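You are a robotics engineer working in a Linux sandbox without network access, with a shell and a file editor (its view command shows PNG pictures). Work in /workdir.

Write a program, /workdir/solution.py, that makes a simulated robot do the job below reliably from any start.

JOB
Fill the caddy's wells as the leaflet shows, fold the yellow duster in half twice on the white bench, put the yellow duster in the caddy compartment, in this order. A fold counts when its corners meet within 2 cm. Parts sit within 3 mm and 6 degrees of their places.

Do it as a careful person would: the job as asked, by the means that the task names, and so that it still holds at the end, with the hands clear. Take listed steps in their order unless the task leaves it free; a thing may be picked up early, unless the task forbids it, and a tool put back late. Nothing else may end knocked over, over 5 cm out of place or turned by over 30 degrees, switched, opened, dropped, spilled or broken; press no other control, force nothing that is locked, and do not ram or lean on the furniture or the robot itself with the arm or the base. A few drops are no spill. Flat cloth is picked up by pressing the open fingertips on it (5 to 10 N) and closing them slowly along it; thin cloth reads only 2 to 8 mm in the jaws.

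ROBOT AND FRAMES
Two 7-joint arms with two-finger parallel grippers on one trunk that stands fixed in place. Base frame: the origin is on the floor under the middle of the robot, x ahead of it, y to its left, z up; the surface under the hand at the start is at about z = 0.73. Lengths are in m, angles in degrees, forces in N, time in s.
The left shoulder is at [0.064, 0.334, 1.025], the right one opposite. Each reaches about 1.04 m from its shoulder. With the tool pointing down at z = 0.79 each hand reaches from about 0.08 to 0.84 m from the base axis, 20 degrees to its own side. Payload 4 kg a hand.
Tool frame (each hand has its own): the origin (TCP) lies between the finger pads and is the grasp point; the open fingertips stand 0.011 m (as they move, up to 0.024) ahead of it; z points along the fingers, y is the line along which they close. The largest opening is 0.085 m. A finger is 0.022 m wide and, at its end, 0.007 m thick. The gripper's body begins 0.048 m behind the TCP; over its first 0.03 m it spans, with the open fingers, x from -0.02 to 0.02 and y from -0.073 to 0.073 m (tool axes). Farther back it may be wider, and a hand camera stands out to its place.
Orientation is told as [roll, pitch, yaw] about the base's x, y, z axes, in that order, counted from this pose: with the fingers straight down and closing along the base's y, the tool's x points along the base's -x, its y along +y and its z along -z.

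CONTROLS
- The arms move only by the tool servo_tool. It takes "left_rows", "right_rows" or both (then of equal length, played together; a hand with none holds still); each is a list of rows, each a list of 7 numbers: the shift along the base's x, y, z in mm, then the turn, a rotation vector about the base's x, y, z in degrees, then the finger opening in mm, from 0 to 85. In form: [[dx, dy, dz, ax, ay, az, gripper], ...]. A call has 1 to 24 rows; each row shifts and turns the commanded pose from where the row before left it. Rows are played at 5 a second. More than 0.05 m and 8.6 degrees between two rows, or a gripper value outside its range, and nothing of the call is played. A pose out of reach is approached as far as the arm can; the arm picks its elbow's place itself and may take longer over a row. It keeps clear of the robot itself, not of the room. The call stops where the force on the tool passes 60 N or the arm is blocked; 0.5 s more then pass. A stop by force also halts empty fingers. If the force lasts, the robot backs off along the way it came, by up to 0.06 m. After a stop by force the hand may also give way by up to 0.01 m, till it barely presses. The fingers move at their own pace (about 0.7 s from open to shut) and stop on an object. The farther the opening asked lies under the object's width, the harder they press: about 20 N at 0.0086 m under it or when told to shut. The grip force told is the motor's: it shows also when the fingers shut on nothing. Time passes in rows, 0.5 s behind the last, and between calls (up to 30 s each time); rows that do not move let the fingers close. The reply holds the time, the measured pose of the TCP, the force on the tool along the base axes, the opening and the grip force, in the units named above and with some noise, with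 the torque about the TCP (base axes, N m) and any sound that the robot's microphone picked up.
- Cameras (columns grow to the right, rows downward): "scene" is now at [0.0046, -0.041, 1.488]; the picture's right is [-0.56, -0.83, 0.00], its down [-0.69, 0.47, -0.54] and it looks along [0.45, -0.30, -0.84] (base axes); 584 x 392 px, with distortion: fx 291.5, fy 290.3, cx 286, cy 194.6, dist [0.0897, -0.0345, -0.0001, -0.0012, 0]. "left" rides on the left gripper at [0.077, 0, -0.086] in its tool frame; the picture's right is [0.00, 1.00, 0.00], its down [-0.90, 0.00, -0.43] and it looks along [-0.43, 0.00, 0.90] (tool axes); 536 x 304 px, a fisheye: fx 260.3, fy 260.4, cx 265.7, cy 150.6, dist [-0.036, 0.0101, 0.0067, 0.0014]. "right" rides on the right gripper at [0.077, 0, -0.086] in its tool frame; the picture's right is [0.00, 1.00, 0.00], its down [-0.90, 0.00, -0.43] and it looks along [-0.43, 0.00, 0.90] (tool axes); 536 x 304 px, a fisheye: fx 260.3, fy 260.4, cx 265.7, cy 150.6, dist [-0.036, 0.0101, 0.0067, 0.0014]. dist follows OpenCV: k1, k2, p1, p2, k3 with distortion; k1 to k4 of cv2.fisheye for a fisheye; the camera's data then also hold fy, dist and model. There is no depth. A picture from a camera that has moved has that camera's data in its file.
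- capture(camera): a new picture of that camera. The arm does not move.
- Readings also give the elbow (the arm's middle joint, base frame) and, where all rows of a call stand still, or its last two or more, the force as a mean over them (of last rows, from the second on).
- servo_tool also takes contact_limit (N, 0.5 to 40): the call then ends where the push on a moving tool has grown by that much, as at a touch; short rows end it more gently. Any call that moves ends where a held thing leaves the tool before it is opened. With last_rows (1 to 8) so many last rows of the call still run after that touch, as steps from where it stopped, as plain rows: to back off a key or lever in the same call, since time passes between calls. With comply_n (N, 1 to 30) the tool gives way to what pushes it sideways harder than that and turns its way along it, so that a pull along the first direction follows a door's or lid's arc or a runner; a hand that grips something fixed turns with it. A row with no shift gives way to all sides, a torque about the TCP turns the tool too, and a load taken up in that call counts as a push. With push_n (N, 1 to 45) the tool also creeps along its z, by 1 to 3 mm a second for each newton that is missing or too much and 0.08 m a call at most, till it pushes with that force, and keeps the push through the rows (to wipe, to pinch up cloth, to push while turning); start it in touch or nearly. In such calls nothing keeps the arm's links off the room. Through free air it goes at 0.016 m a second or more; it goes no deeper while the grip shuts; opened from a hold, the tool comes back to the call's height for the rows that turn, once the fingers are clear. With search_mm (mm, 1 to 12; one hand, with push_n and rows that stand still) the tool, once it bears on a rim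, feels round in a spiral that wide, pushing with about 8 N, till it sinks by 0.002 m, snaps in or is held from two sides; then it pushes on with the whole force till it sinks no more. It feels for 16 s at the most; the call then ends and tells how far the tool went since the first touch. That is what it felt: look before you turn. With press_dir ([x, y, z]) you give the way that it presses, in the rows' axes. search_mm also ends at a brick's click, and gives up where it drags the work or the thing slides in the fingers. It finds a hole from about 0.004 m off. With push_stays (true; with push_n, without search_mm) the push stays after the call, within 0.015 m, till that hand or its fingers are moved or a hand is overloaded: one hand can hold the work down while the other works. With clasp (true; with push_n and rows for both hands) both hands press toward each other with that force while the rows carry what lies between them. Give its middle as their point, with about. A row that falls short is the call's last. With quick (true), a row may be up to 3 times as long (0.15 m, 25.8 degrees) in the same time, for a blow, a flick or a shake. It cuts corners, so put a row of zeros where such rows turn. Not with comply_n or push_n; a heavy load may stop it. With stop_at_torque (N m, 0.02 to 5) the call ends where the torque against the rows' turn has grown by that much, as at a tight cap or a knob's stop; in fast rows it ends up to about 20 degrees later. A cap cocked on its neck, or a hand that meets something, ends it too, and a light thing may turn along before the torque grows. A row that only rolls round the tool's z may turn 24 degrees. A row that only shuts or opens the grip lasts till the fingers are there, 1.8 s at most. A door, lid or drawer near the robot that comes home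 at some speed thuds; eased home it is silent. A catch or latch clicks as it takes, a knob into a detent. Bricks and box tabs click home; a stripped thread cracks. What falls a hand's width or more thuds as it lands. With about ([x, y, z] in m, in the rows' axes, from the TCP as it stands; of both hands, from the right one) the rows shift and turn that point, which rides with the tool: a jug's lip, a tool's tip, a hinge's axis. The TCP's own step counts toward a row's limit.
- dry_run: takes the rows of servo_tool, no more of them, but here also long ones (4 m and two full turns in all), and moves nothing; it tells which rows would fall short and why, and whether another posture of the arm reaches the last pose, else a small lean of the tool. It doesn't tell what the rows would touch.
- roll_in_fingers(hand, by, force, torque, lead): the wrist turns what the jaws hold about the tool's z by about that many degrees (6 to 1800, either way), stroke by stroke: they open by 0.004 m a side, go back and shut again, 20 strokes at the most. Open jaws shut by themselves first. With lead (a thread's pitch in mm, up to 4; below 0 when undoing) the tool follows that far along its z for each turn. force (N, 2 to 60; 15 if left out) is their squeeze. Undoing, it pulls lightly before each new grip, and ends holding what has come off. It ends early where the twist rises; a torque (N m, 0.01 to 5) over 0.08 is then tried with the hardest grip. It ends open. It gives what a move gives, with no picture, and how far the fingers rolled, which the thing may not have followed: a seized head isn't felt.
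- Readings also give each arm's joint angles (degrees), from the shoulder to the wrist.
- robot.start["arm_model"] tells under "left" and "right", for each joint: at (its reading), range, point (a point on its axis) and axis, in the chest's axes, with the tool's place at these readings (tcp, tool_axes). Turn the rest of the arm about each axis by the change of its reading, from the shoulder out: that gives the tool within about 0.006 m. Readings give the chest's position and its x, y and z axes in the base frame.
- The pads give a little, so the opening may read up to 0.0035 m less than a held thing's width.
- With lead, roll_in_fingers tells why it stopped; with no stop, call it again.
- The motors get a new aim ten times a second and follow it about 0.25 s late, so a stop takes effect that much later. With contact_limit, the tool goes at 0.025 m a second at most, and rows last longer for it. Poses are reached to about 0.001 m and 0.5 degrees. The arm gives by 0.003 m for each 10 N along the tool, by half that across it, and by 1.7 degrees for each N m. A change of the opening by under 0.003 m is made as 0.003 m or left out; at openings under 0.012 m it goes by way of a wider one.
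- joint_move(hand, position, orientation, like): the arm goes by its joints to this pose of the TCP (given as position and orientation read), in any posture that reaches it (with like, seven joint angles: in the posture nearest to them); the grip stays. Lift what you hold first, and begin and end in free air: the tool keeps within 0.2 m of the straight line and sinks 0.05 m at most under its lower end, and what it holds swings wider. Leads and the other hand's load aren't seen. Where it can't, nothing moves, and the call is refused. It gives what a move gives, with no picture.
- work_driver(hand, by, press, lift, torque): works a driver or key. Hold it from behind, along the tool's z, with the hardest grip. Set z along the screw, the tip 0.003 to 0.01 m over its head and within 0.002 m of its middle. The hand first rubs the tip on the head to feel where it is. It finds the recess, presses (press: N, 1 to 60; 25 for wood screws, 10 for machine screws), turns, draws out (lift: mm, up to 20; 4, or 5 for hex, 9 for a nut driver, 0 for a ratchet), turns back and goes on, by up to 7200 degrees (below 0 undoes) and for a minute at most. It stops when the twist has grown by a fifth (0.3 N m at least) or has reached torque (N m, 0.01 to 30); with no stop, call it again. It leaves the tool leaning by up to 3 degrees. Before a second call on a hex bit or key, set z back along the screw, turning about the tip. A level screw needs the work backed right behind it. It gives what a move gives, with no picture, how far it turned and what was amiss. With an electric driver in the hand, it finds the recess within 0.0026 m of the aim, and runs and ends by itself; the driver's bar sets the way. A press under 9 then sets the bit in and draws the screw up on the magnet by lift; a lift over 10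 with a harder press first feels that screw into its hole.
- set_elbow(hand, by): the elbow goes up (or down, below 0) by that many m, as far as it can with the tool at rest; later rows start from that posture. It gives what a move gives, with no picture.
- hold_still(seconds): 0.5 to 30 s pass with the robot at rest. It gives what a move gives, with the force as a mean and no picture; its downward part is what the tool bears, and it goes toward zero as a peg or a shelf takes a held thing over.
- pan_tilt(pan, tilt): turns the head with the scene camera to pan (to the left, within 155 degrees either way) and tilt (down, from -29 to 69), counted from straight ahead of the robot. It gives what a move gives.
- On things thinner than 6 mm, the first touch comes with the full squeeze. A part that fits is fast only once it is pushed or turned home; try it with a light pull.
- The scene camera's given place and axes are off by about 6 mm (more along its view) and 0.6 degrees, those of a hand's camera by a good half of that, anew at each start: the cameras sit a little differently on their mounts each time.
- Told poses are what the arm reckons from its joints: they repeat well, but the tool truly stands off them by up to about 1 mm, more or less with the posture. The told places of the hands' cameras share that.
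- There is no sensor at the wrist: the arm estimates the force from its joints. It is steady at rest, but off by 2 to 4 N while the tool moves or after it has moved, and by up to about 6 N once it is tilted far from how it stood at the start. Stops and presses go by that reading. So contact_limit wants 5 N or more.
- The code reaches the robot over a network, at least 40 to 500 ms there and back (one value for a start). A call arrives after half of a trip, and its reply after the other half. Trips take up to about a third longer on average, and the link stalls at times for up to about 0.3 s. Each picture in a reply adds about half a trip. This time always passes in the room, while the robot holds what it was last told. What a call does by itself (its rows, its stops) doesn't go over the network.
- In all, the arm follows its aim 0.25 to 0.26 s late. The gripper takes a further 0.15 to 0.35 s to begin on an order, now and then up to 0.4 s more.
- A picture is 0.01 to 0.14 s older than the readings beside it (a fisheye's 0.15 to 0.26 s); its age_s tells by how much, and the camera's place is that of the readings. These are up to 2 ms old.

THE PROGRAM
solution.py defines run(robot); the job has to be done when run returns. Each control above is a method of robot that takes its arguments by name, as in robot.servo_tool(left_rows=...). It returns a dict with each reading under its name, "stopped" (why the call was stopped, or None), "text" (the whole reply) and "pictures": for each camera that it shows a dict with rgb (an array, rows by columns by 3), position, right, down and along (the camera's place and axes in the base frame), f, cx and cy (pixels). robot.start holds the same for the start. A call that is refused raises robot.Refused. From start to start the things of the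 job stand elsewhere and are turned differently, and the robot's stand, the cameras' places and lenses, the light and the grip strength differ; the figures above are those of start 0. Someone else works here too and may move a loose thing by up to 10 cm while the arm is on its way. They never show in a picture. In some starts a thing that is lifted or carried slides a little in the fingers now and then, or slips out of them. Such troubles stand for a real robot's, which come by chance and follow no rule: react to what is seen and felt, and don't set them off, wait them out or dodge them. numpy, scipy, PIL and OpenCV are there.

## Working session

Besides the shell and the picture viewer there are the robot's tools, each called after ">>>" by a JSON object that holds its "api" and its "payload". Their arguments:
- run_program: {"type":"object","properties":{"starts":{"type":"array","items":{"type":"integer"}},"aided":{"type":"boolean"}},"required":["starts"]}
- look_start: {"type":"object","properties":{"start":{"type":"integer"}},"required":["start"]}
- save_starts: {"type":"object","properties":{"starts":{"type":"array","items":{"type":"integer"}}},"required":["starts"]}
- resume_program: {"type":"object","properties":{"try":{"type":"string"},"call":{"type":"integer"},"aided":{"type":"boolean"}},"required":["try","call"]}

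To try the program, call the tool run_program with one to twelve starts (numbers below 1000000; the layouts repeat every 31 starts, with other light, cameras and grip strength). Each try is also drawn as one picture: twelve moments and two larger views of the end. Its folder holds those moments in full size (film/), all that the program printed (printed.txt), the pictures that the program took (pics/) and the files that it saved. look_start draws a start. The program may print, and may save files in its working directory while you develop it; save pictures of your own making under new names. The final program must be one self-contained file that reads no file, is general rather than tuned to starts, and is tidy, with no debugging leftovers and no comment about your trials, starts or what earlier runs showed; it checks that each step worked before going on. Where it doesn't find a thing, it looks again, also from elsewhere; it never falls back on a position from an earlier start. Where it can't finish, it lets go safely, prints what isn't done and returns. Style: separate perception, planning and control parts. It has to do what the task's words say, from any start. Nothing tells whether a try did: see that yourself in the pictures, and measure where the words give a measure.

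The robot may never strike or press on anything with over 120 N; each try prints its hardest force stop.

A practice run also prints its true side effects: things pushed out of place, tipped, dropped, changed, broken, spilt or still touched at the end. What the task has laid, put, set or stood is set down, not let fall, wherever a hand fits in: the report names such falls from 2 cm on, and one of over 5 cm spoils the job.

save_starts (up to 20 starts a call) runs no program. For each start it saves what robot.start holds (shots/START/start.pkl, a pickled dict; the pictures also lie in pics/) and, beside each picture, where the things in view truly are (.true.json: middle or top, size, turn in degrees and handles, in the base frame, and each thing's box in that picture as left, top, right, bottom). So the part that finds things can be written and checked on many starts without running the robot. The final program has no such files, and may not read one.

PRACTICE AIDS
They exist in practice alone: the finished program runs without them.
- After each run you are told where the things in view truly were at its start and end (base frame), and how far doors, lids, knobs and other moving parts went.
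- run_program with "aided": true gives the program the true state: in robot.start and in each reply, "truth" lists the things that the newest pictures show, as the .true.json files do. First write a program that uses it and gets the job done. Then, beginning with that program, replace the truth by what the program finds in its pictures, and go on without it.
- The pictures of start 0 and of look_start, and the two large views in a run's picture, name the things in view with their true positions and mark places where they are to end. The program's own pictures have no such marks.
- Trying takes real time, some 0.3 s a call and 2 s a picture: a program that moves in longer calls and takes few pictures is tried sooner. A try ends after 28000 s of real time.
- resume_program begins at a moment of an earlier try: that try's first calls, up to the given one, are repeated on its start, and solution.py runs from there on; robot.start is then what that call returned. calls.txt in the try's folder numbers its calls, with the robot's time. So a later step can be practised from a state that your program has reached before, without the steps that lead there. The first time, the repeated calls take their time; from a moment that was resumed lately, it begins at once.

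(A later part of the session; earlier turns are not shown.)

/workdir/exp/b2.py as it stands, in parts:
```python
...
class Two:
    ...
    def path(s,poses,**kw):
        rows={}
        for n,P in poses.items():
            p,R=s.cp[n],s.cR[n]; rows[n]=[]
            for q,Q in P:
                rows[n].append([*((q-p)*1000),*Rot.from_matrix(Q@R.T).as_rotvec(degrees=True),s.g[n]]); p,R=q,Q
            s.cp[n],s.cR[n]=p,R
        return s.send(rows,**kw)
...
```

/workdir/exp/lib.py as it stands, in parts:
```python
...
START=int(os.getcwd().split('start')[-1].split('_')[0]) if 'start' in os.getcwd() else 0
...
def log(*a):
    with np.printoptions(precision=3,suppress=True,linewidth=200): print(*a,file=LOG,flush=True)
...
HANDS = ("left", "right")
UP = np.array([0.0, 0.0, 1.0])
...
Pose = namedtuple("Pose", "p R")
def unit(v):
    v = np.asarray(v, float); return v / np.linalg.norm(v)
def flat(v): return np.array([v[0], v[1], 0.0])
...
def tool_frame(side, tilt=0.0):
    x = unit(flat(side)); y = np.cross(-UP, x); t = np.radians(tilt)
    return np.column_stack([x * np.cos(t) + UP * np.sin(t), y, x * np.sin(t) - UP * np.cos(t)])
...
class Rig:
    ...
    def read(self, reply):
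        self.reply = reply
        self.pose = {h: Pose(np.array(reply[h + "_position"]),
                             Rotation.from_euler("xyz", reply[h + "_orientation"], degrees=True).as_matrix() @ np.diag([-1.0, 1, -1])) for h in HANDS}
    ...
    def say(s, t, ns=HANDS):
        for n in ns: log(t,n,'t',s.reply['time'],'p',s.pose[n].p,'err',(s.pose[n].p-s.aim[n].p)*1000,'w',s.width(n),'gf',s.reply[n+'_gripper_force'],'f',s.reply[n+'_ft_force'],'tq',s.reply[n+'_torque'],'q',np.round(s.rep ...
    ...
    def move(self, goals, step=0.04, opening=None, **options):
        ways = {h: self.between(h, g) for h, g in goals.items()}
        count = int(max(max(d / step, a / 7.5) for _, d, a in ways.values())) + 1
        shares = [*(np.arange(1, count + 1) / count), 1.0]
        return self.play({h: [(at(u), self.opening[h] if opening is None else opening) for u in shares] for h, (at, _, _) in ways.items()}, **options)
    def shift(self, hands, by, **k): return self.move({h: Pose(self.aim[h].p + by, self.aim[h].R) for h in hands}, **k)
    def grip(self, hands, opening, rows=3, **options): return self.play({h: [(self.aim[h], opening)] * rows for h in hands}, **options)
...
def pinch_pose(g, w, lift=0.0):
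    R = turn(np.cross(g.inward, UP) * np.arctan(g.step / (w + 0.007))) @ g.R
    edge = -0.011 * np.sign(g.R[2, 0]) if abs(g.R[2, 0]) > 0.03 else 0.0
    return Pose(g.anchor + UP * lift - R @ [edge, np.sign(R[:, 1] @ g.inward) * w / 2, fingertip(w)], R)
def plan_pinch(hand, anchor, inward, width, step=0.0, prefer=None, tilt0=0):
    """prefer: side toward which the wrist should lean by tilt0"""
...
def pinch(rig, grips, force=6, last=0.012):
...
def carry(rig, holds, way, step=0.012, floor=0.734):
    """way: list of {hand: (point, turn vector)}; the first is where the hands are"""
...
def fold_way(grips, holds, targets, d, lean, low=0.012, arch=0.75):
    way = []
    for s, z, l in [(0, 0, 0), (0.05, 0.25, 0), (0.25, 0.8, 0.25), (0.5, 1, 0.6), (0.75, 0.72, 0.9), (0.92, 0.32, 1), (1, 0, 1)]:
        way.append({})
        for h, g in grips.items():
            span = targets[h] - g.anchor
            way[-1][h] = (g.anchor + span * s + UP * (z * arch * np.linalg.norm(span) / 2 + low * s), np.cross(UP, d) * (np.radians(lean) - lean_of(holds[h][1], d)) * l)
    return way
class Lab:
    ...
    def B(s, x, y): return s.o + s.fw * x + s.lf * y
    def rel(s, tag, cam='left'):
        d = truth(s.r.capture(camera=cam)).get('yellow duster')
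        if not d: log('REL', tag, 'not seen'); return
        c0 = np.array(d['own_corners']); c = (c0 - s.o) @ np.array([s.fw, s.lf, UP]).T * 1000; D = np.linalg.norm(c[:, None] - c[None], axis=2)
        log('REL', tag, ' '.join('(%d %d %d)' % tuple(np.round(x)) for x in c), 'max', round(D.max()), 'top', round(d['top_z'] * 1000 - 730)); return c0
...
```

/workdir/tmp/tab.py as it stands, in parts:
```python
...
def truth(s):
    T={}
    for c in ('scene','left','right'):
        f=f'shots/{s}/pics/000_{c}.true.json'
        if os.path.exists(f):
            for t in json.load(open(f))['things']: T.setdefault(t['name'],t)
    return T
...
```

```bash
cd /workdir; wc -l exp/*.py; cat exp/lib.py
```

```text
  226 exp/b2.py
   39 exp/base.py
   27 exp/e1.py
   32 exp/e10.py
   32 exp/e2.py
   15 exp/e3.py
   30 exp/e4.py
   17 exp/e5.py
   24 exp/e6.py
   38 exp/e7.py
   39 exp/e8.py
   38 exp/e9.py
  188 exp/lib.py
  745 total
import os, time
from collections import namedtuple
import cv2
import numpy as np
from scipy.spatial.transform import Rotation

START=int(os.getcwd().split('start')[-1].split('_')[0]) if 'start' in os.getcwd() else 0
LOG=open('log.txt','w')
def log(*a):
    with np.printoptions(precision=3,suppress=True,linewidth=200): print(*a,file=LOG,flush=True)
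def truth(o): return {t['name']:t for t in o.get('truth',[])}

HANDS = ("left", "right")
UP = np.array([0.0, 0.0, 1.0])
SHOULDER = {"left": np.array([0.06, 0.33, 1.025]), "right": np.array([0.06, -0.33, 1.025])}
WRIST_BACK = 0.31
STRETCH = (0.28, 0.703)
Pose = namedtuple("Pose", "p R")
def unit(v):
    v = np.asarray(v, float); return v / np.linalg.norm(v)
def flat(v): return np.array([v[0], v[1], 0.0])
def wrap(a): return (a + np.pi) % (2 * np.pi) - np.pi
def turn(v): return Rotation.from_rotvec(v).as_matrix()
def turn_vector(R): return Rotation.from_matrix(R).as_rotvec()
def heading(v): return np.arctan2(v[1], v[0])
def along(a): return np.array([np.cos(a), np.sin(a), 0.0])
def tool_frame(side, tilt=0.0):
    x = unit(flat(side)); y = np.cross(-UP, x); t = np.radians(tilt)
    return np.column_stack([x * np.cos(t) + UP * np.sin(t), y, x * np.sin(t) - UP * np.cos(t)])
def swing_twist(R):
    axis = np.cross(-UP, R[:, 2]); size = np.linalg.norm(axis)
    swing = axis / size * np.arctan2(size, -R[2, 2]) if size > 1e-9 else axis
    return swing, heading(turn(-swing) @ R[:, 0])
def fingertip(w): return np.sqrt(0.0575**2 - (w / 2 - 0.0057)**2) - 0.033
def wrist(hand, pose): return pose.p - WRIST_BACK * pose.R[:, 2] - SHOULDER[hand]
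def in_reach(hand, pose): return STRETCH[0] <= np.linalg.norm(wrist(hand, pose)) <= STRETCH[1]
def wrist_roll(hand, pose): return wrap(swing_twist(pose.R)[1] - heading(wrist(hand, pose)))
def within_reach(hand, point, R, local):
    """The pose that puts a tool point on a world point, leaning no more than the reach asks."""
    pose = Pose(point - R @ local, R)
    arm = wrist(hand, pose)
    axis = unit(np.cross(-R[:, 2], -arm)) * (1 if np.linalg.norm(arm) > STRETCH[1] else -1)
    for lean in np.radians(np.arange(0, 60, 0.5)):
        Q = turn(axis * lean) @ R
        pose = Pose(point - Q @ local, Q)
        if in_reach(hand, pose): break
    return pose
def hand_points(w):
    P = []
    for sx in (-1, 1):
        for sy in (-1, 1):
            t = fingertip(w)
            P += [(0.011*sx, (w/2+0.007)*sy, t), (0.011*sx, (w/2+0.013)*sy, t-0.012), (0.014*sx, (w/2+0.028)*sy, t-0.045),
                  (0.02*sx, (0.055+w*0.21)*sy, -0.048), (0.02*sx, (0.055+w*0.21)*sy, -0.085), (0.038*sx, 0.043*sy, -0.09), (0.04*sx, 0.04*sy, -0.15), (0.04*sx, 0.04*sy, -0.35)]
        P += [(0.105, 0.025*sx, -0.075), (0.06, 0.025*sx, -0.06), (0.105, 0.025*sx, -0.125)]
    return np.array(P)

class Rig:
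    def __init__(self, robot):
        self.robot = robot
        self.read(robot.start)
        self.aim = dict(self.pose)
        self.opening = {h: min(0.085, self.width(h)) if self.width(h) > 0.012 else 0.0 for h in HANDS}
    def read(self, reply):
        self.reply = reply
        self.pose = {h: Pose(np.array(reply[h + "_position"]),
                             Rotation.from_euler("xyz", reply[h + "_orientation"], degrees=True).as_matrix() @ np.diag([-1.0, 1, -1])) for h in HANDS}
    def width(self, h): return self.reply[h + "_gripper_width"]
    def say(s, t, ns=HANDS):
        for n in ns: log(t,n,'t',s.reply['time'],'p',s.pose[n].p,'err',(s.pose[n].p-s.aim[n].p)*1000,'w',s.width(n),'gf',s.reply[n+'_gripper_force'],'f',s.reply[n+'_ft_force'],'tq',s.reply[n+'_torque'],'q',np.round(s.reply[n+'_joint angles']).astype(int))
    def wait(self, seconds): self.read(self.robot.hold_still(seconds=seconds))
    def rows(self, hand, track):
        rows, last = [], self.aim[hand]
        for pose, opening in track:
            rows.append([*((pose.p - last.p) * 1000).tolist(), *np.degrees(turn_vector(pose.R @ last.R.T)).tolist(), float(opening * 1000)])
            last = pose
        return rows
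    def play(self, tracks, **options):
        count = len(next(iter(tracks.values())))
        for first in range(0, count, 24):
            part = {h: track[first:first + 24] for h, track in tracks.items()}
            self.read(self.robot.servo_tool(**{h + "_rows": self.rows(h, t) for h, t in part.items()}, **options))
            for h, t in part.items(): self.aim[h], self.opening[h] = t[-1]
            stopped = self.reply["stopped"]
            if not stopped and "push_n" not in options and self.astray(tracks):
                self.wait(0.5)
                if self.astray(tracks): stopped = "fell short"; self.say('SHORT', tracks)
            if stopped:
                log('stopped', stopped[:120]); self.aim.update({h: self.pose[h] for h in tracks})
                return stopped
    def astray(self, hands): return any(np.linalg.norm(self.pose[h].p - self.aim[h].p) > 0.009 for h in hands)
    def between(self, hand, goal):
        start = self.aim[hand]
        (s0, t0), (s1, t1) = swing_twist(start.R), swing_twist(goal.R)
        joint = np.radians(self.reply[hand + "_joint angles"][6]) * (-1 if hand == "left" else 1)
        roll = joint + wrap(wrist_roll(hand, start) - joint)
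        twist = wrist_roll(hand, goal) - roll + wrap(heading(wrist(hand, goal)) - heading(wrist(hand, start)))
        if abs(wrap(twist)) < 0.4: twist = wrap(twist)
        at = lambda u: Pose(start.p + (goal.p - start.p) * u, turn(s0 + (s1 - s0) * u) @ tool_frame(along(t0 + twist * u)))
        return at, np.linalg.norm(goal.p - start.p), np.degrees(np.hypot(np.linalg.norm(s1 - s0), twist))
    def move(self, goals, step=0.04, opening=None, **options):
        ways = {h: self.between(h, g) for h, g in goals.items()}
        count = int(max(max(d / step, a / 7.5) for _, d, a in ways.values())) + 1
        shares = [*(np.arange(1, count + 1) / count), 1.0]
        return self.play({h: [(at(u), self.opening[h] if opening is None else opening) for u in shares] for h, (at, _, _) in ways.items()}, **options)
    def shift(self, hands, by, **k): return self.move({h: Pose(self.aim[h].p + by, self.aim[h].R) for h in hands}, **k)
    def grip(self, hands, opening, rows=3, **options): return self.play({h: [(self.aim[h], opening)] * rows for h in hands}, **options)
    def settle(self, hands):
        self.wait(0.5); self.aim.update({h: self.pose[h] for h in hands})

Pinch = namedtuple("Pinch", "anchor inward R width step")
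def pinch_pose(g, w, lift=0.0):
    R = turn(np.cross(g.inward, UP) * np.arctan(g.step / (w + 0.007))) @ g.R
    edge = -0.011 * np.sign(g.R[2, 0]) if abs(g.R[2, 0]) > 0.03 else 0.0
    return Pose(g.anchor + UP * lift - R @ [edge, np.sign(R[:, 1] @ g.inward) * w / 2, fingertip(w)], R)
def plan_pinch(hand, anchor, inward, width, step=0.0, prefer=None, tilt0=0):
    """prefer: side toward which the wrist should lean by tilt0"""
    best = None
    for sign in (1, -1):
        side = np.cross(UP, inward) * sign
        want = -tilt0 * np.sign(side @ prefer) if prefer is not None else 0
        for tilt in np.arange(-35, 51, 1.0):
            g = Pinch(anchor, inward, tool_frame(side, tilt), width, step); pose = pinch_pose(g, width)
            roll = abs(np.degrees(wrist_roll(hand, pose)))
            if in_reach(hand, pose) and roll < 150:
                cost = abs(tilt - want) + roll * 0.1
                if best is None or cost < best[0]: best = cost, g, tilt
    log('pinch', hand, best and best[2])
    return best[1]
def pinch(rig, grips, force=6, last=0.012):
    hands = list(grips)
    rig.move({h: pinch_pose(g, g.width, 0.05) for h, g in grips.items()}, opening=grips[hands[0]].width)
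    rig.settle(hands)
    rig.move({h: pinch_pose(g, g.width, 0.004) for h, g in grips.items()}, step=0.012)
    rig.settle(hands)
    rig.move({h: pinch_pose(g, g.width, 0.003) for h, g in grips.items()})
    rig.grip(hands, grips[hands[0]].width, 6, push_n=force, press_dir=[0, 0, -1])
    sink = {}
    for h, g in grips.items():
        sink[h] = rig.pose[h].p[2] - pinch_pose(g, g.width).p[2] - 0.0003 * force
        rig.aim[h] = pinch_pose(g, g.width, sink[h])
    rig.say('pressed', hands); log('sink', sink)
    w0 = grips[hands[0]].width
    widths = np.linspace(w0, last, int(round((w0 - last) / 0.007)) + 1)
    for a, b in zip(widths, widths[1:]):
        rig.play({h: [(pinch_pose(g, b, sink[h]), a), (pinch_pose(g, b, sink[h]), b)] for h, g in grips.items()})
    rig.say('gathered', hands)
    free = {h: Pose(pinch_pose(g, last, sink[h] + 0.0003 * force + 0.001).p + g.inward * last / 2, pinch_pose(g, last).R) for h, g in grips.items()}
    rig.play({h: [(free[h], last), (free[h], 0.0), (free[h], 0.0)] for h in hands})
    for _ in range(5):
        before = [rig.width(h) for h in hands]; rig.wait(1.0)
        if np.allclose(before, [rig.width(h) for h in hands], atol=0.0003): break
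    rig.say('firm', hands)
    return {h: (rig.aim[h].R.T @ (g.anchor - rig.aim[h].p), rig.aim[h].R) for h, g in grips.items()}
def carry(rig, holds, way, step=0.012, floor=0.734):
    """way: list of {hand: (point, turn vector)}; the first is where the hands are"""
    tracks = {h: [] for h in holds}
    for a, b in zip(way, way[1:]):
        count = int(max(max(np.linalg.norm(b[h][0] - a[h][0]) / step, np.degrees(np.linalg.norm(b[h][1] - a[h][1])) / 4) for h in holds)) + 1
        for u in np.arange(1, count + 1) / count:
            for h, (local, R) in holds.items():
                pose = within_reach(h, a[h][0] + (b[h][0] - a[h][0]) * u, turn(a[h][1] + (b[h][1] - a[h][1]) * u) @ R, local)
                low = (hand_points(0.02)[[i for i in range(38) if hand_points(0.02)[i][2]<0]] @ pose.R[2]).min() + pose.p[2]
                tracks[h].append((Pose(pose.p + UP * max(0, floor - low), pose.R), 0.0))
    return rig.play(tracks)
def lean_of(R, d): return np.arctan2(-R[:, 2] @ d, -R[2, 2])
def fold_way(grips, holds, targets, d, lean, low=0.012, arch=0.75):
    way = []
    for s, z, l in [(0, 0, 0), (0.05, 0.25, 0), (0.25, 0.8, 0.25), (0.5, 1, 0.6), (0.75, 0.72, 0.9), (0.92, 0.32, 1), (1, 0, 1)]:
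        way.append({})
        for h, g in grips.items():
            span = targets[h] - g.anchor
            way[-1][h] = (g.anchor + span * s + UP * (z * arch * np.linalg.norm(span) / 2 + low * s), np.cross(UP, d) * (np.radians(lean) - lean_of(holds[h][1], d)) * l)
    return way
class Lab:
    def __init__(s, robot):
        s.r = robot; s.tr = truth(robot.start); b = s.tr['white bench']; s.o = np.array(b['top'])
        s.fw = along(np.radians(b['yaw'] + 90)); s.lf = np.cross(UP, s.fw)
    def B(s, x, y): return s.o + s.fw * x + s.lf * y
    def rel(s, tag, cam='left'):
        d = truth(s.r.capture(camera=cam)).get('yellow duster')
        if not d: log('REL', tag, 'not seen'); return
        c0 = np.array(d['own_corners']); c = (c0 - s.o) @ np.array([s.fw, s.lf, UP]).T * 1000; D = np.linalg.norm(c[:, None] - c[None], axis=2)
        log('REL', tag, ' '.join('(%d %d %d)' % tuple(np.round(x)) for x in c), 'max', round(D.max()), 'top', round(d['top_z'] * 1000 - 730)); return c0
def run(robot):
    try: run2(robot)
    except Exception as x:
        import traceback; log('EXC', traceback.format_exc()[-400:].replace('\n', ' | '))
```

```bash
cd /workdir; cat exp/e10.py; cat tmp/rel.sh; cat tmp/tab.py
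```

```text
def mirror(p, c, d): return p - 2 * d * ((p - c) @ d)
def run2(robot):
    T=Rig(robot); L=Lab(robot); c=np.array(L.tr['yellow duster']['own_corners']); c[:,2]=0.731
    i=START//31
    phiL,phiR,lean=[(0,0,45),(30,90,55),(30,45,45),(0,0,0),(30,90,30),(30,45,20)][i%6]
    v2=['tube0','mid0','tube90','mid0e','tube0','third0'][i%6]
    log('variant',phiL,phiR,lean,v2)
    d=unit(c[0]+c[1]-c[2]-c[3]); w=0.044; grips={}; tg={}
    for h,k,o,t,phi in (('left',3,2,0,phiL),('right',2,3,1,phiR)):
        e=unit(c[o]-c[k]); dd=unit(c[t]-c[k]); f=np.radians(phi); inw=unit(d*np.cos(f)+np.cross(UP,d)*np.sign(np.cross(UP,d)@e)*np.sin(f))
        a=c[k]+dd*(0.004+(w+0.007)*np.cos(f)+0.011*np.sin(f))+e*(0.004+(w+0.007)*np.sin(f)+0.011*np.cos(f))
        grips[h]=plan_pinch(h,a,inw,w); tg[h]=mirror(a,(c[k]+c[t])/2,dd)
    T.move({h:pinch_pose(g,w,0.17) for h,g in grips.items()})
    H=pinch(T,grips); L.rel('pinched','right')
    carry(T,H,fold_way(grips,H,tg,d,lean)); T.say('up'); L.rel('down','right')
    T.grip(HANDS,0.025); L.rel('open','right')
    T.shift(HANDS,d*0.05+UP*0.005,step=0.008); T.shift(HANDS,UP*0.08,step=0.02); c=L.rel('fold1','right')
    T.move({'left':Pose(L.B(-0.15,0.2)+UP*0.25,tool_frame(L.fw))})
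    # fold 2: right end to the left
    a0,a1=(c[1]+c[2])/2,(c[0]+c[3])/2; a0[2]=a1[2]=0.732; d2=unit(a1-a0); e=np.cross(UP,d2); e*=np.sign(e@-d); h='right'
    if v2=='tube0': g=plan_pinch(h,a0+e*0.10+d2*0.045,d2,0.057,0.002)
    if v2=='third0': g=plan_pinch(h,a0+e*0.08+d2*0.055,d2,0.044)
    if v2=='mid0': g=plan_pinch(h,a0+e*0.06+d2*0.055,d2,0.044)
    if v2=='mid0e': g=plan_pinch(h,a0+e*0.06+d2*0.04,d2,0.052,0.002)
    if v2=='tube90': g=plan_pinch(h,a0+e*0.085+d2*0.016,-e,0.055,0.002,prefer=-d2,tilt0=15)
    grips={h:g}; tg={h:mirror(g.anchor,(a0+a1)/2,d2)}
    T.move({h:pinch_pose(g,g.width,0.10)})
    H=pinch(T,grips); L.rel('pinched2','right')
    way=fold_way(grips,H,tg,d2,45)
    carry(T,H,way[:3]); L.rel('lift2','right');  carry(T,H,way[2:]); T.say('up',[h]); L.rel('down2','right'); robot.capture(camera='scene')
    T.grip([h],0.025)
    T.shift([h],d2*0.05+UP*0.005,step=0.008); T.shift([h],UP*0.08,step=0.02); c=L.rel('fold2','right')
date; for d in $(ls -d runs/$1_start* | sed 's/.*start//' | sort -n); do d=runs/$1_start$d; echo ${d#*start} $(grep -h ^variant $d/log.txt); grep -hE "^(REL|SHORT|stopped|EXC)" $d/log.txt | sed 's/REL/ /' | cut -c1-130;  grep -E "^(firm|up) " $d/log.txt | sed -E 's/^(\w+) (\w)\w+ t .* w ([0-9.]+) gf ([0-9.]+) .*/\1\2 \3 \4/' | awk '{printf "%s %.1f/%d  ", $1, $2*1000, $3}'; echo; done
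import json,sys,pickle,glob,os
import numpy as np
def truth(s):
    T={}
    for c in ('scene','left','right'):
        f=f'shots/{s}/pics/000_{c}.true.json'
        if os.path.exists(f):
            for t in json.load(open(f))['things']: T.setdefault(t['name'],t)
    return T
if __name__=='__main__':
  for s in map(int,sys.argv[1:]):
    T=truth(s); d=pickle.load(open(f'shots/{s}/start.pkl','rb'))
    print('---',s,d['left_position'],d['left_orientation'],d['right_position'],d['right_orientation'],d['head pan, tilt'])
    for n,t in sorted(T.items()):
        if 'duster' in n: print('  ',n,t['centre'],[c[:2] for c in t['own_corners']],t['top_z'],t['lies_open'])
        else: print('  ',n,t.get('centre',t.get('top')),t.get('size'),t.get('yaw'),t.get('tilt'),{k:v for k,v in t.items() if k not in('name','centre','top','size','yaw','tilt','box','foot_top_z')} or '')
```

```bash
cd /workdir; cat > tmp/lay.py <<'E'
import sys; sys.path.insert(0,'tmp')
from tab import *
for s in range(31):
    T=truth(s); b=T['white bench']; d=T.get('yellow duster'); c=np.array(d['own_corners'])[:,:2]
    cad=[t for n,t in T.items() if 'caddy' in n][0]
    L=np.linalg.norm(c-[0.06,0.33],axis=1); R=np.linalg.norm(c-[0.06,-0.33],axis=1)
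    print(s,'AB'[b['yaw']>-60],np.round(b['top'][:2],3),'dc',np.round(c.mean(0),2),'L',np.round(L,2),'R',np.round(R,2),'cad',np.round(cad.get('centre',cad.get('top'))[:2],2),round(cad['yaw']-b['yaw']))
E
python3 tmp/lay.py
```

```text
0 A [ 0.497 -0.377] dc [ 0.42 -0.55] L [0.79 1.02 1.13 0.92] R [0.26 0.4  0.6  0.51] cad [ 0.36 -0.2 ] 0
1 A [ 0.497 -0.377] dc [ 0.41 -0.5 ] L [0.74 0.98 1.07 0.86] R [0.23 0.37 0.56 0.49] cad [ 0.35 -0.29] 178
2 B [0.653 0.049] dc [ 0.68 -0.1 ] L [0.61 0.86 0.91 0.68] R [0.5  0.62 0.83 0.75] cad [0.43 0.08] 0
3 B [0.724 0.12 ] dc [ 0.75 -0.03] L [0.62 0.87 0.94 0.72] R [0.6  0.7  0.92 0.85] cad [0.5  0.15] 0
4 B [0.653 0.049] dc [ 0.73 -0.15] L [0.66 0.91 0.99 0.78] R [0.54 0.63 0.85 0.79] cad [0.4 0.1] -2
5 B [0.689 0.014] dc [ 0.72 -0.13] L [0.66 0.91 0.96 0.72] R [0.52 0.65 0.86 0.76] cad [ 0.52 -0.03] 97
6 B [0.653 0.049] dc [ 0.69 -0.15] L [0.67 0.92 0.93 0.69] R [0.48 0.65 0.83 0.71] cad [0.4  0.07] -94
7 B [0.689 0.014] dc [ 0.72 -0.13] L [0.66 0.91 0.96 0.72] R [0.52 0.65 0.86 0.76] cad [0.44 0.06] 1
8 B [0.653 0.049] dc [ 0.68 -0.13] L [0.64 0.89 0.92 0.69] R [0.48 0.61 0.82 0.73] cad [0.44 0.05] 2
9 A [ 0.497 -0.327] dc [ 0.43 -0.49] L [0.74 0.98 1.07 0.85] R [0.24 0.38 0.57 0.49] cad [ 0.36 -0.15] 0
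10 B [0.689 0.085] dc [ 0.73 -0.14] L [0.67 0.92 0.97 0.74] R [0.53 0.66 0.87 0.77] cad [0.48 0.09] 182
11 B [0.689 0.014] dc [ 0.72 -0.13] L [0.66 0.91 0.96 0.72] R [0.52 0.65 0.86 0.76] cad [0.47 0.04] -2
12 A [ 0.497 -0.377] dc [ 0.41 -0.57] L [0.81 1.06 1.13 0.9 ] R [0.25 0.44 0.6  0.49] cad [ 0.36 -0.16] 4
13 B [ 0.689 -0.057] dc [ 0.74 -0.23] L [0.74 0.98 1.03 0.8 ] R [0.51 0.66 0.86 0.75] cad [ 0.46 -0.04] 8
14 B [ 0.689 -0.057] dc [ 0.73 -0.22] L [0.74 0.99 1.01 0.77] R [0.5  0.67 0.86 0.73] cad [ 0.46 -0.03] 0
15 A [ 0.497 -0.327] dc [ 0.41 -0.45] L [0.69 0.93 1.03 0.82] R [0.23 0.33 0.54 0.48] cad [ 0.36 -0.15] 0
16 B [0.724 0.049] dc [ 0.75 -0.17] L [0.72 0.97 1.   0.76] R [0.53 0.7  0.89 0.76] cad [0.48 0.05] -4
17 A [ 0.497 -0.377] dc [ 0.42 -0.5 ] L [0.74 0.98 1.07 0.86] R [0.23 0.37 0.56 0.49] cad [ 0.36 -0.21] 3
18 B [0.653 0.049] dc [ 0.68 -0.1 ] L [0.61 0.86 0.91 0.68] R [0.5  0.62 0.83 0.75] cad [0.41 0.07] -1
19 B [0.689 0.014] dc [ 0.72 -0.13] L [0.66 0.91 0.96 0.72] R [0.52 0.65 0.86 0.76] cad [ 0.51 -0.02] 192
20 B [ 0.689 -0.057] dc [ 0.72 -0.2 ] L [0.72 0.96 0.99 0.75] R [0.5  0.65 0.85 0.73] cad [ 0.44 -0.02] 2
21 B [0.653 0.049] dc [ 0.68 -0.1 ] L [0.61 0.86 0.91 0.68] R [0.5  0.62 0.83 0.75] cad [0.41 0.08] 0
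22 B [0.653 0.049] dc [ 0.72 -0.14] L [0.67 0.92 0.97 0.74] R [0.53 0.65 0.86 0.77] cad [0.43 0.06] 1
23 B [0.653 0.049] dc [ 0.68 -0.1 ] L [0.61 0.86 0.91 0.68] R [0.5  0.62 0.83 0.75] cad [0.43 0.08] 0
24 B [0.653 0.049] dc [ 0.73 -0.14] L [0.69 0.94 0.96 0.72] R [0.52 0.68 0.87 0.75] cad [0.41 0.1 ] -94
25 A [ 0.497 -0.377] dc [ 0.37 -0.49] L [0.73 0.98 1.03 0.79] R [0.17 0.36 0.52 0.41] cad [ 0.36 -0.2 ] 0
26 B [0.724 0.049] dc [ 0.76 -0.15] L [0.7  0.94 1.01 0.78] R [0.56 0.68 0.89 0.81] cad [0.5  0.08] 0
27 A [ 0.497 -0.327] dc [ 0.42 -0.45] L [0.69 0.93 1.03 0.82] R [0.23 0.33 0.54 0.48] cad [ 0.36 -0.15] 0
28 B [0.653 0.12 ] dc [ 0.68 -0.03] L [0.57 0.82 0.88 0.65] R [0.54 0.63 0.86 0.79] cad [0.42 0.13] -90
29 B [0.653 0.049] dc [ 0.73 -0.15] L [0.67 0.92 0.98 0.76] R [0.53 0.65 0.86 0.78] cad [0.43 0.07] 1
30 A [ 0.497 -0.327] dc [ 0.41 -0.45] L [0.69 0.93 1.03 0.82] R [0.23 0.33 0.54 0.48] cad [ 0.36 -0.15] 0
```

```bash
cd /workdir; python3 tmp/tab.py 15 30 9 | cut -c1-170
```

```text
--- 15 [0.3737, -0.0473, 1.0744] [-0.1, -0.1, 0.1] [0.4756, -0.4959, 1.0607] [0.0, 0.0, 0.0] [-27.6, 64.4]
   blue polish bottle [0.529, 0.022, 0.768] [0.03, 0.03, 0.076] 174.0 0 
   caddy compartment [0.333, -0.147, 0.745] [0.222, 0.17] -90.0 None 
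   green wax pot [0.605, -0.019, 0.752] [0.041, 0.041, 0.044] -36.0 0 
   orange polish bottle [0.524, -0.181, 0.777] [0.03, 0.03, 0.076] 101.0 0 
   polishing kit leaflet [0.686, -0.297, 0.863] [0.42, 0.193, 0.265] -90.0 0 
   polishing project board [0.402, -0.147, 0.734] [0.26, 0.33, 0.009] -90.0 0 
   primer can [0.717, -0.627, 0.809] [0.052, 0.052, 0.158] -105.0 0 
   red buffing brush [0.454, 0.012, 0.766] [0.026, 0.026, 0.072] -55.0 0 
   white bench [0.497, -0.327, 0.73] [0.71, 0.58] -90.0 None 
   white swab tube [0.469, -0.312, 0.764] [0.027, 0.027, 0.069] -154.0 0 
   wooden caddy [0.359, -0.147, 0.752] [0.24, 0.24, 0.026] -90.0 0 
   yellow duster [0.419, -0.454, 0.73] [[0.291, -0.323], [0.286, -0.572], [0.539, -0.579], [0.543, -0.33]] 0.731 1.0
--- 30 [0.374, -0.0405, 1.0275] [0.0, 0.0, 0.0] [0.2615, -0.3779, 1.0734] [0.0, 0.0, 0.0] [-32.6, 61.6]
   blue polish bottle [0.436, 0.006, 0.768] [0.03, 0.03, 0.076] -90.0 0 
   caddy compartment [0.333, -0.147, 0.745] [0.222, 0.17] -90.0 None 
   green wax pot [0.559, -0.029, 0.761] [0.041, 0.041, 0.044] 153.0 0 
   orange polish bottle [0.536, -0.347, 0.769] [0.03, 0.03, 0.076] 178.0 0 
   polishing project board [0.402, -0.147, 0.734] [0.26, 0.33, 0.009] -90.0 0 
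   red buffing brush [0.495, 0.019, 0.766] [0.026, 0.026, 0.072] 168.0 0 
   white bench [0.497, -0.327, 0.73] [0.71, 0.58] -90.0 None 
   white swab tube [0.554, -0.157, 0.773] [0.027, 0.027, 0.069] -97.0 0 
   wooden caddy [0.359, -0.147, 0.752] [0.24, 0.24, 0.026] -90.0 0 
   yellow duster [0.419, -0.454, 0.73] [[0.291, -0.323], [0.286, -0.572], [0.539, -0.579], [0.543, -0.33]] 0.731 1.0
--- 9 [0.454, -0.0706, 1.0488] [0.0, 0.0, 0.0] [0.494, -0.5679, 0.9964] [0.0, 0.0, 0.0] [-28.7, 60.8]
   blue polish bottle [0.548, -0.304, 0.768] [0.03, 0.03, 0.076] 176.0 0 
   caddy compartment [0.333, -0.147, 0.745] [0.222, 0.17] -90.0 None 
   green wax pot [0.631, -0.03, 0.752] [0.041, 0.041, 0.044] 121.0 0 
   orange polish bottle [0.544, -0.193, 0.777] [0.03, 0.03, 0.076] -107.0 0 
   polishing kit leaflet [0.686, -0.297, 0.863] [0.42, 0.193, 0.265] -90.0 0 
   polishing project board [0.402, -0.147, 0.734] [0.26, 0.33, 0.009] -90.0 0 
   primer can [0.717, -0.627, 0.809] [0.052, 0.052, 0.158] -105.0 0 
   red buffing brush [0.547, 0.034, 0.766] [0.026, 0.026, 0.072] 18.0 0 
   silicone tub [0.697, -0.807, 0.78] [0.1, 0.1, 0.1] -76.0 0 
   white bench [0.497, -0.327, 0.73] [0.71, 0.58] -90.0 None 
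   white swab tube [0.49, -0.303, 0.764] [0.027, 0.027, 0.069] 134.0 0 
   wooden caddy [0.359, -0.147, 0.752] [0.24, 0.24, 0.026] -90.0 0 
   yellow duster [0.434, -0.493, 0.73] [[0.301, -0.368], [0.306, -0.617], [0.558, -0.614], [0.553, -0.365]] 0.731 1.0
```

```bash
cd /workdir; cat > exp/e11.py <<'E'
def mirror(p, c, d): return p - 2 * d * ((p - c) @ d)
def run2(robot):
    T=Rig(robot); L=Lab(robot); c=np.array(L.tr['yellow duster']['own_corners']); c[:,2]=0.731
    i=START//31
    phi,w,lean=[(0,0.040,0),(45,0.040,0),(90,0.040,0),(0,0.030,0),(45,0.030,0),(20,0.036,0)][i%6]
    v2=['tube0','mid0','tube90','mid0e','tube0','third0'][i%6]
    log('variant',phi,w,lean,v2)
    d=-unit(c[0]+c[1]-c[2]-c[3]); grips={}; tg={}
    C=(('left',0,1,3),('right',1,0,2))
    for h,k,o,t in C:
        e=unit(c[o]-c[k]); dd=unit(c[t]-c[k]); f=np.radians(phi); inw=unit(d*np.cos(f)+np.cross(UP,d)*np.sign(np.cross(UP,d)@e)*np.sin(f))
        a=c[k]+dd*(0.002+(w+0.007)*np.cos(f)+0.011*np.sin(f))+e*(0.002+(w+0.007)*np.sin(f)+0.011*np.cos(f))
        if 0<phi<90: a=c[k]+inw*(w+0.007+0.008)
        grips[h]=plan_pinch(h,a,inw,w); tg[h]=mirror(a,(c[k]+c[t])/2,dd)
    T.move({h:pinch_pose(g,w,0.17) for h,g in grips.items()})
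    H=pinch(T,grips); L.rel('pinched','right'); robot.capture(camera='left')
    back=(c.mean(0)-L.B(-0.265,0))@L.fw; Z=np.zeros(3)
    way=[{h:(g.anchor,Z) for h,g in grips.items()},{h:(g.anchor+UP*0.02,Z) for h,g in grips.items()},{h:(g.anchor+UP*0.04-d*back,Z) for h,g in grips.items()}]
    carry(T,H,way); c1=L.rel('dragged','right')
    g2={h:g._replace(anchor=g.anchor-d*back) for h,g in grips.items()}
    for h,k,o,t in C: tg[h]=tg[h]+flat(c1[t]-c[t])
    way=[way[-1]]+fold_way(g2,H,tg,d,lean)[2:]
    carry(T,H,way); T.say('up'); L.rel('down','right'); robot.capture(camera='left')
    T.grip(HANDS,0.03); L.rel('open','right'); robot.capture(camera='left')
    T.shift(HANDS,d*0.05+UP*0.005,step=0.008); L.rel('brushed','right'); T.shift(HANDS,UP*0.08,step=0.02); c=L.rel('fold1','right'); robot.capture(camera='left')
    T.move({'left':Pose(L.B(-0.15,0.2)+UP*0.25,tool_frame(L.fw))})
    # fold 2: right end to the left
    a0,a1=(c[1]+c[2])/2,(c[0]+c[3])/2; a0[2]=a1[2]=0.732; d2=unit(a1-a0); e=np.cross(UP,d2); e*=np.sign(e@-d); h='right'
    if v2=='tube0': g=plan_pinch(h,a0+e*0.10+d2*0.045,d2,0.057,0.002)
    if v2=='third0': g=plan_pinch(h,a0+e*0.08+d2*0.055,d2,0.044)
    if v2=='mid0': g=plan_pinch(h,a0+e*0.06+d2*0.055,d2,0.044)
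    if v2=='mid0e': g=plan_pinch(h,a0+e*0.06+d2*0.04,d2,0.052,0.002)
    if v2=='tube90': g=plan_pinch(h,a0+e*0.085+d2*0.016,-e,0.055,0.002,prefer=-d2,tilt0=15)
    grips={h:g}; tg={h:mirror(g.anchor,(a0+a1)/2,d2)}
    T.move({h:pinch_pose(g,g.width,0.10)})
    H=pinch(T,grips); L.rel('pinched2','right')
    way=fold_way(grips,H,tg,d2,45)
    carry(T,H,way[:3]); L.rel('lift2','right');  carry(T,H,way[2:]); T.say('up',[h]); L.rel('down2','right'); robot.capture(camera='scene')
    T.grip([h],0.025)
    T.shift([h],d2*0.05+UP*0.005,step=0.008); T.shift([h],UP*0.08,step=0.02); c=L.rel('fold2','right')
E
cat exp/lib.py exp/e11.py > solution.py; python3 -c "import ast;ast.parse(open('solution.py').read())"; python3 tmp/tab.py 8 | cut -c1-150
```

```text
--- 8 [0.4167, 0.1944, 1.0883] [0.0, -0.1, 0.0] [0.5078, -0.1934, 0.9815] [0.0, 0.0, 0.0] [3.4, 58.1]
   blue polish bottle [0.572, 0.162, 0.777] [0.03, 0.03, 0.076] 158.0 0 
   caddy compartment [0.424, 0.027, 0.745] [0.222, 0.17] -43.0 None 
   green wax pot [0.493, 0.245, 0.761] [0.041, 0.041, 0.044] 19.0 0 
   orange polish bottle [0.665, 0.098, 0.777] [0.03, 0.03, 0.076] -71.0 0 
   polishing kit leaflet [0.766, 0.204, 0.863] [0.42, 0.193, 0.265] -45.0 0 
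   polishing project board [0.471, 0.077, 0.734] [0.26, 0.33, 0.009] -43.0 0 
   red buffing brush [0.431, 0.304, 0.766] [0.026, 0.026, 0.072] -33.0 0 
   white bench [0.653, 0.049, 0.73] [0.71, 0.58] -45.0 None 
   white swab tube [0.482, 0.335, 0.764] [0.027, 0.027, 0.069] 97.0 0 
   wooden caddy [0.442, 0.046, 0.752] [0.24, 0.24, 0.026] -43.0 0 
   yellow duster [0.684, -0.133, 0.73] [[0.501, -0.131], [0.674, -0.31], [0.857, -0.137], [0.684, 0.041]] 0.731 1.0
```

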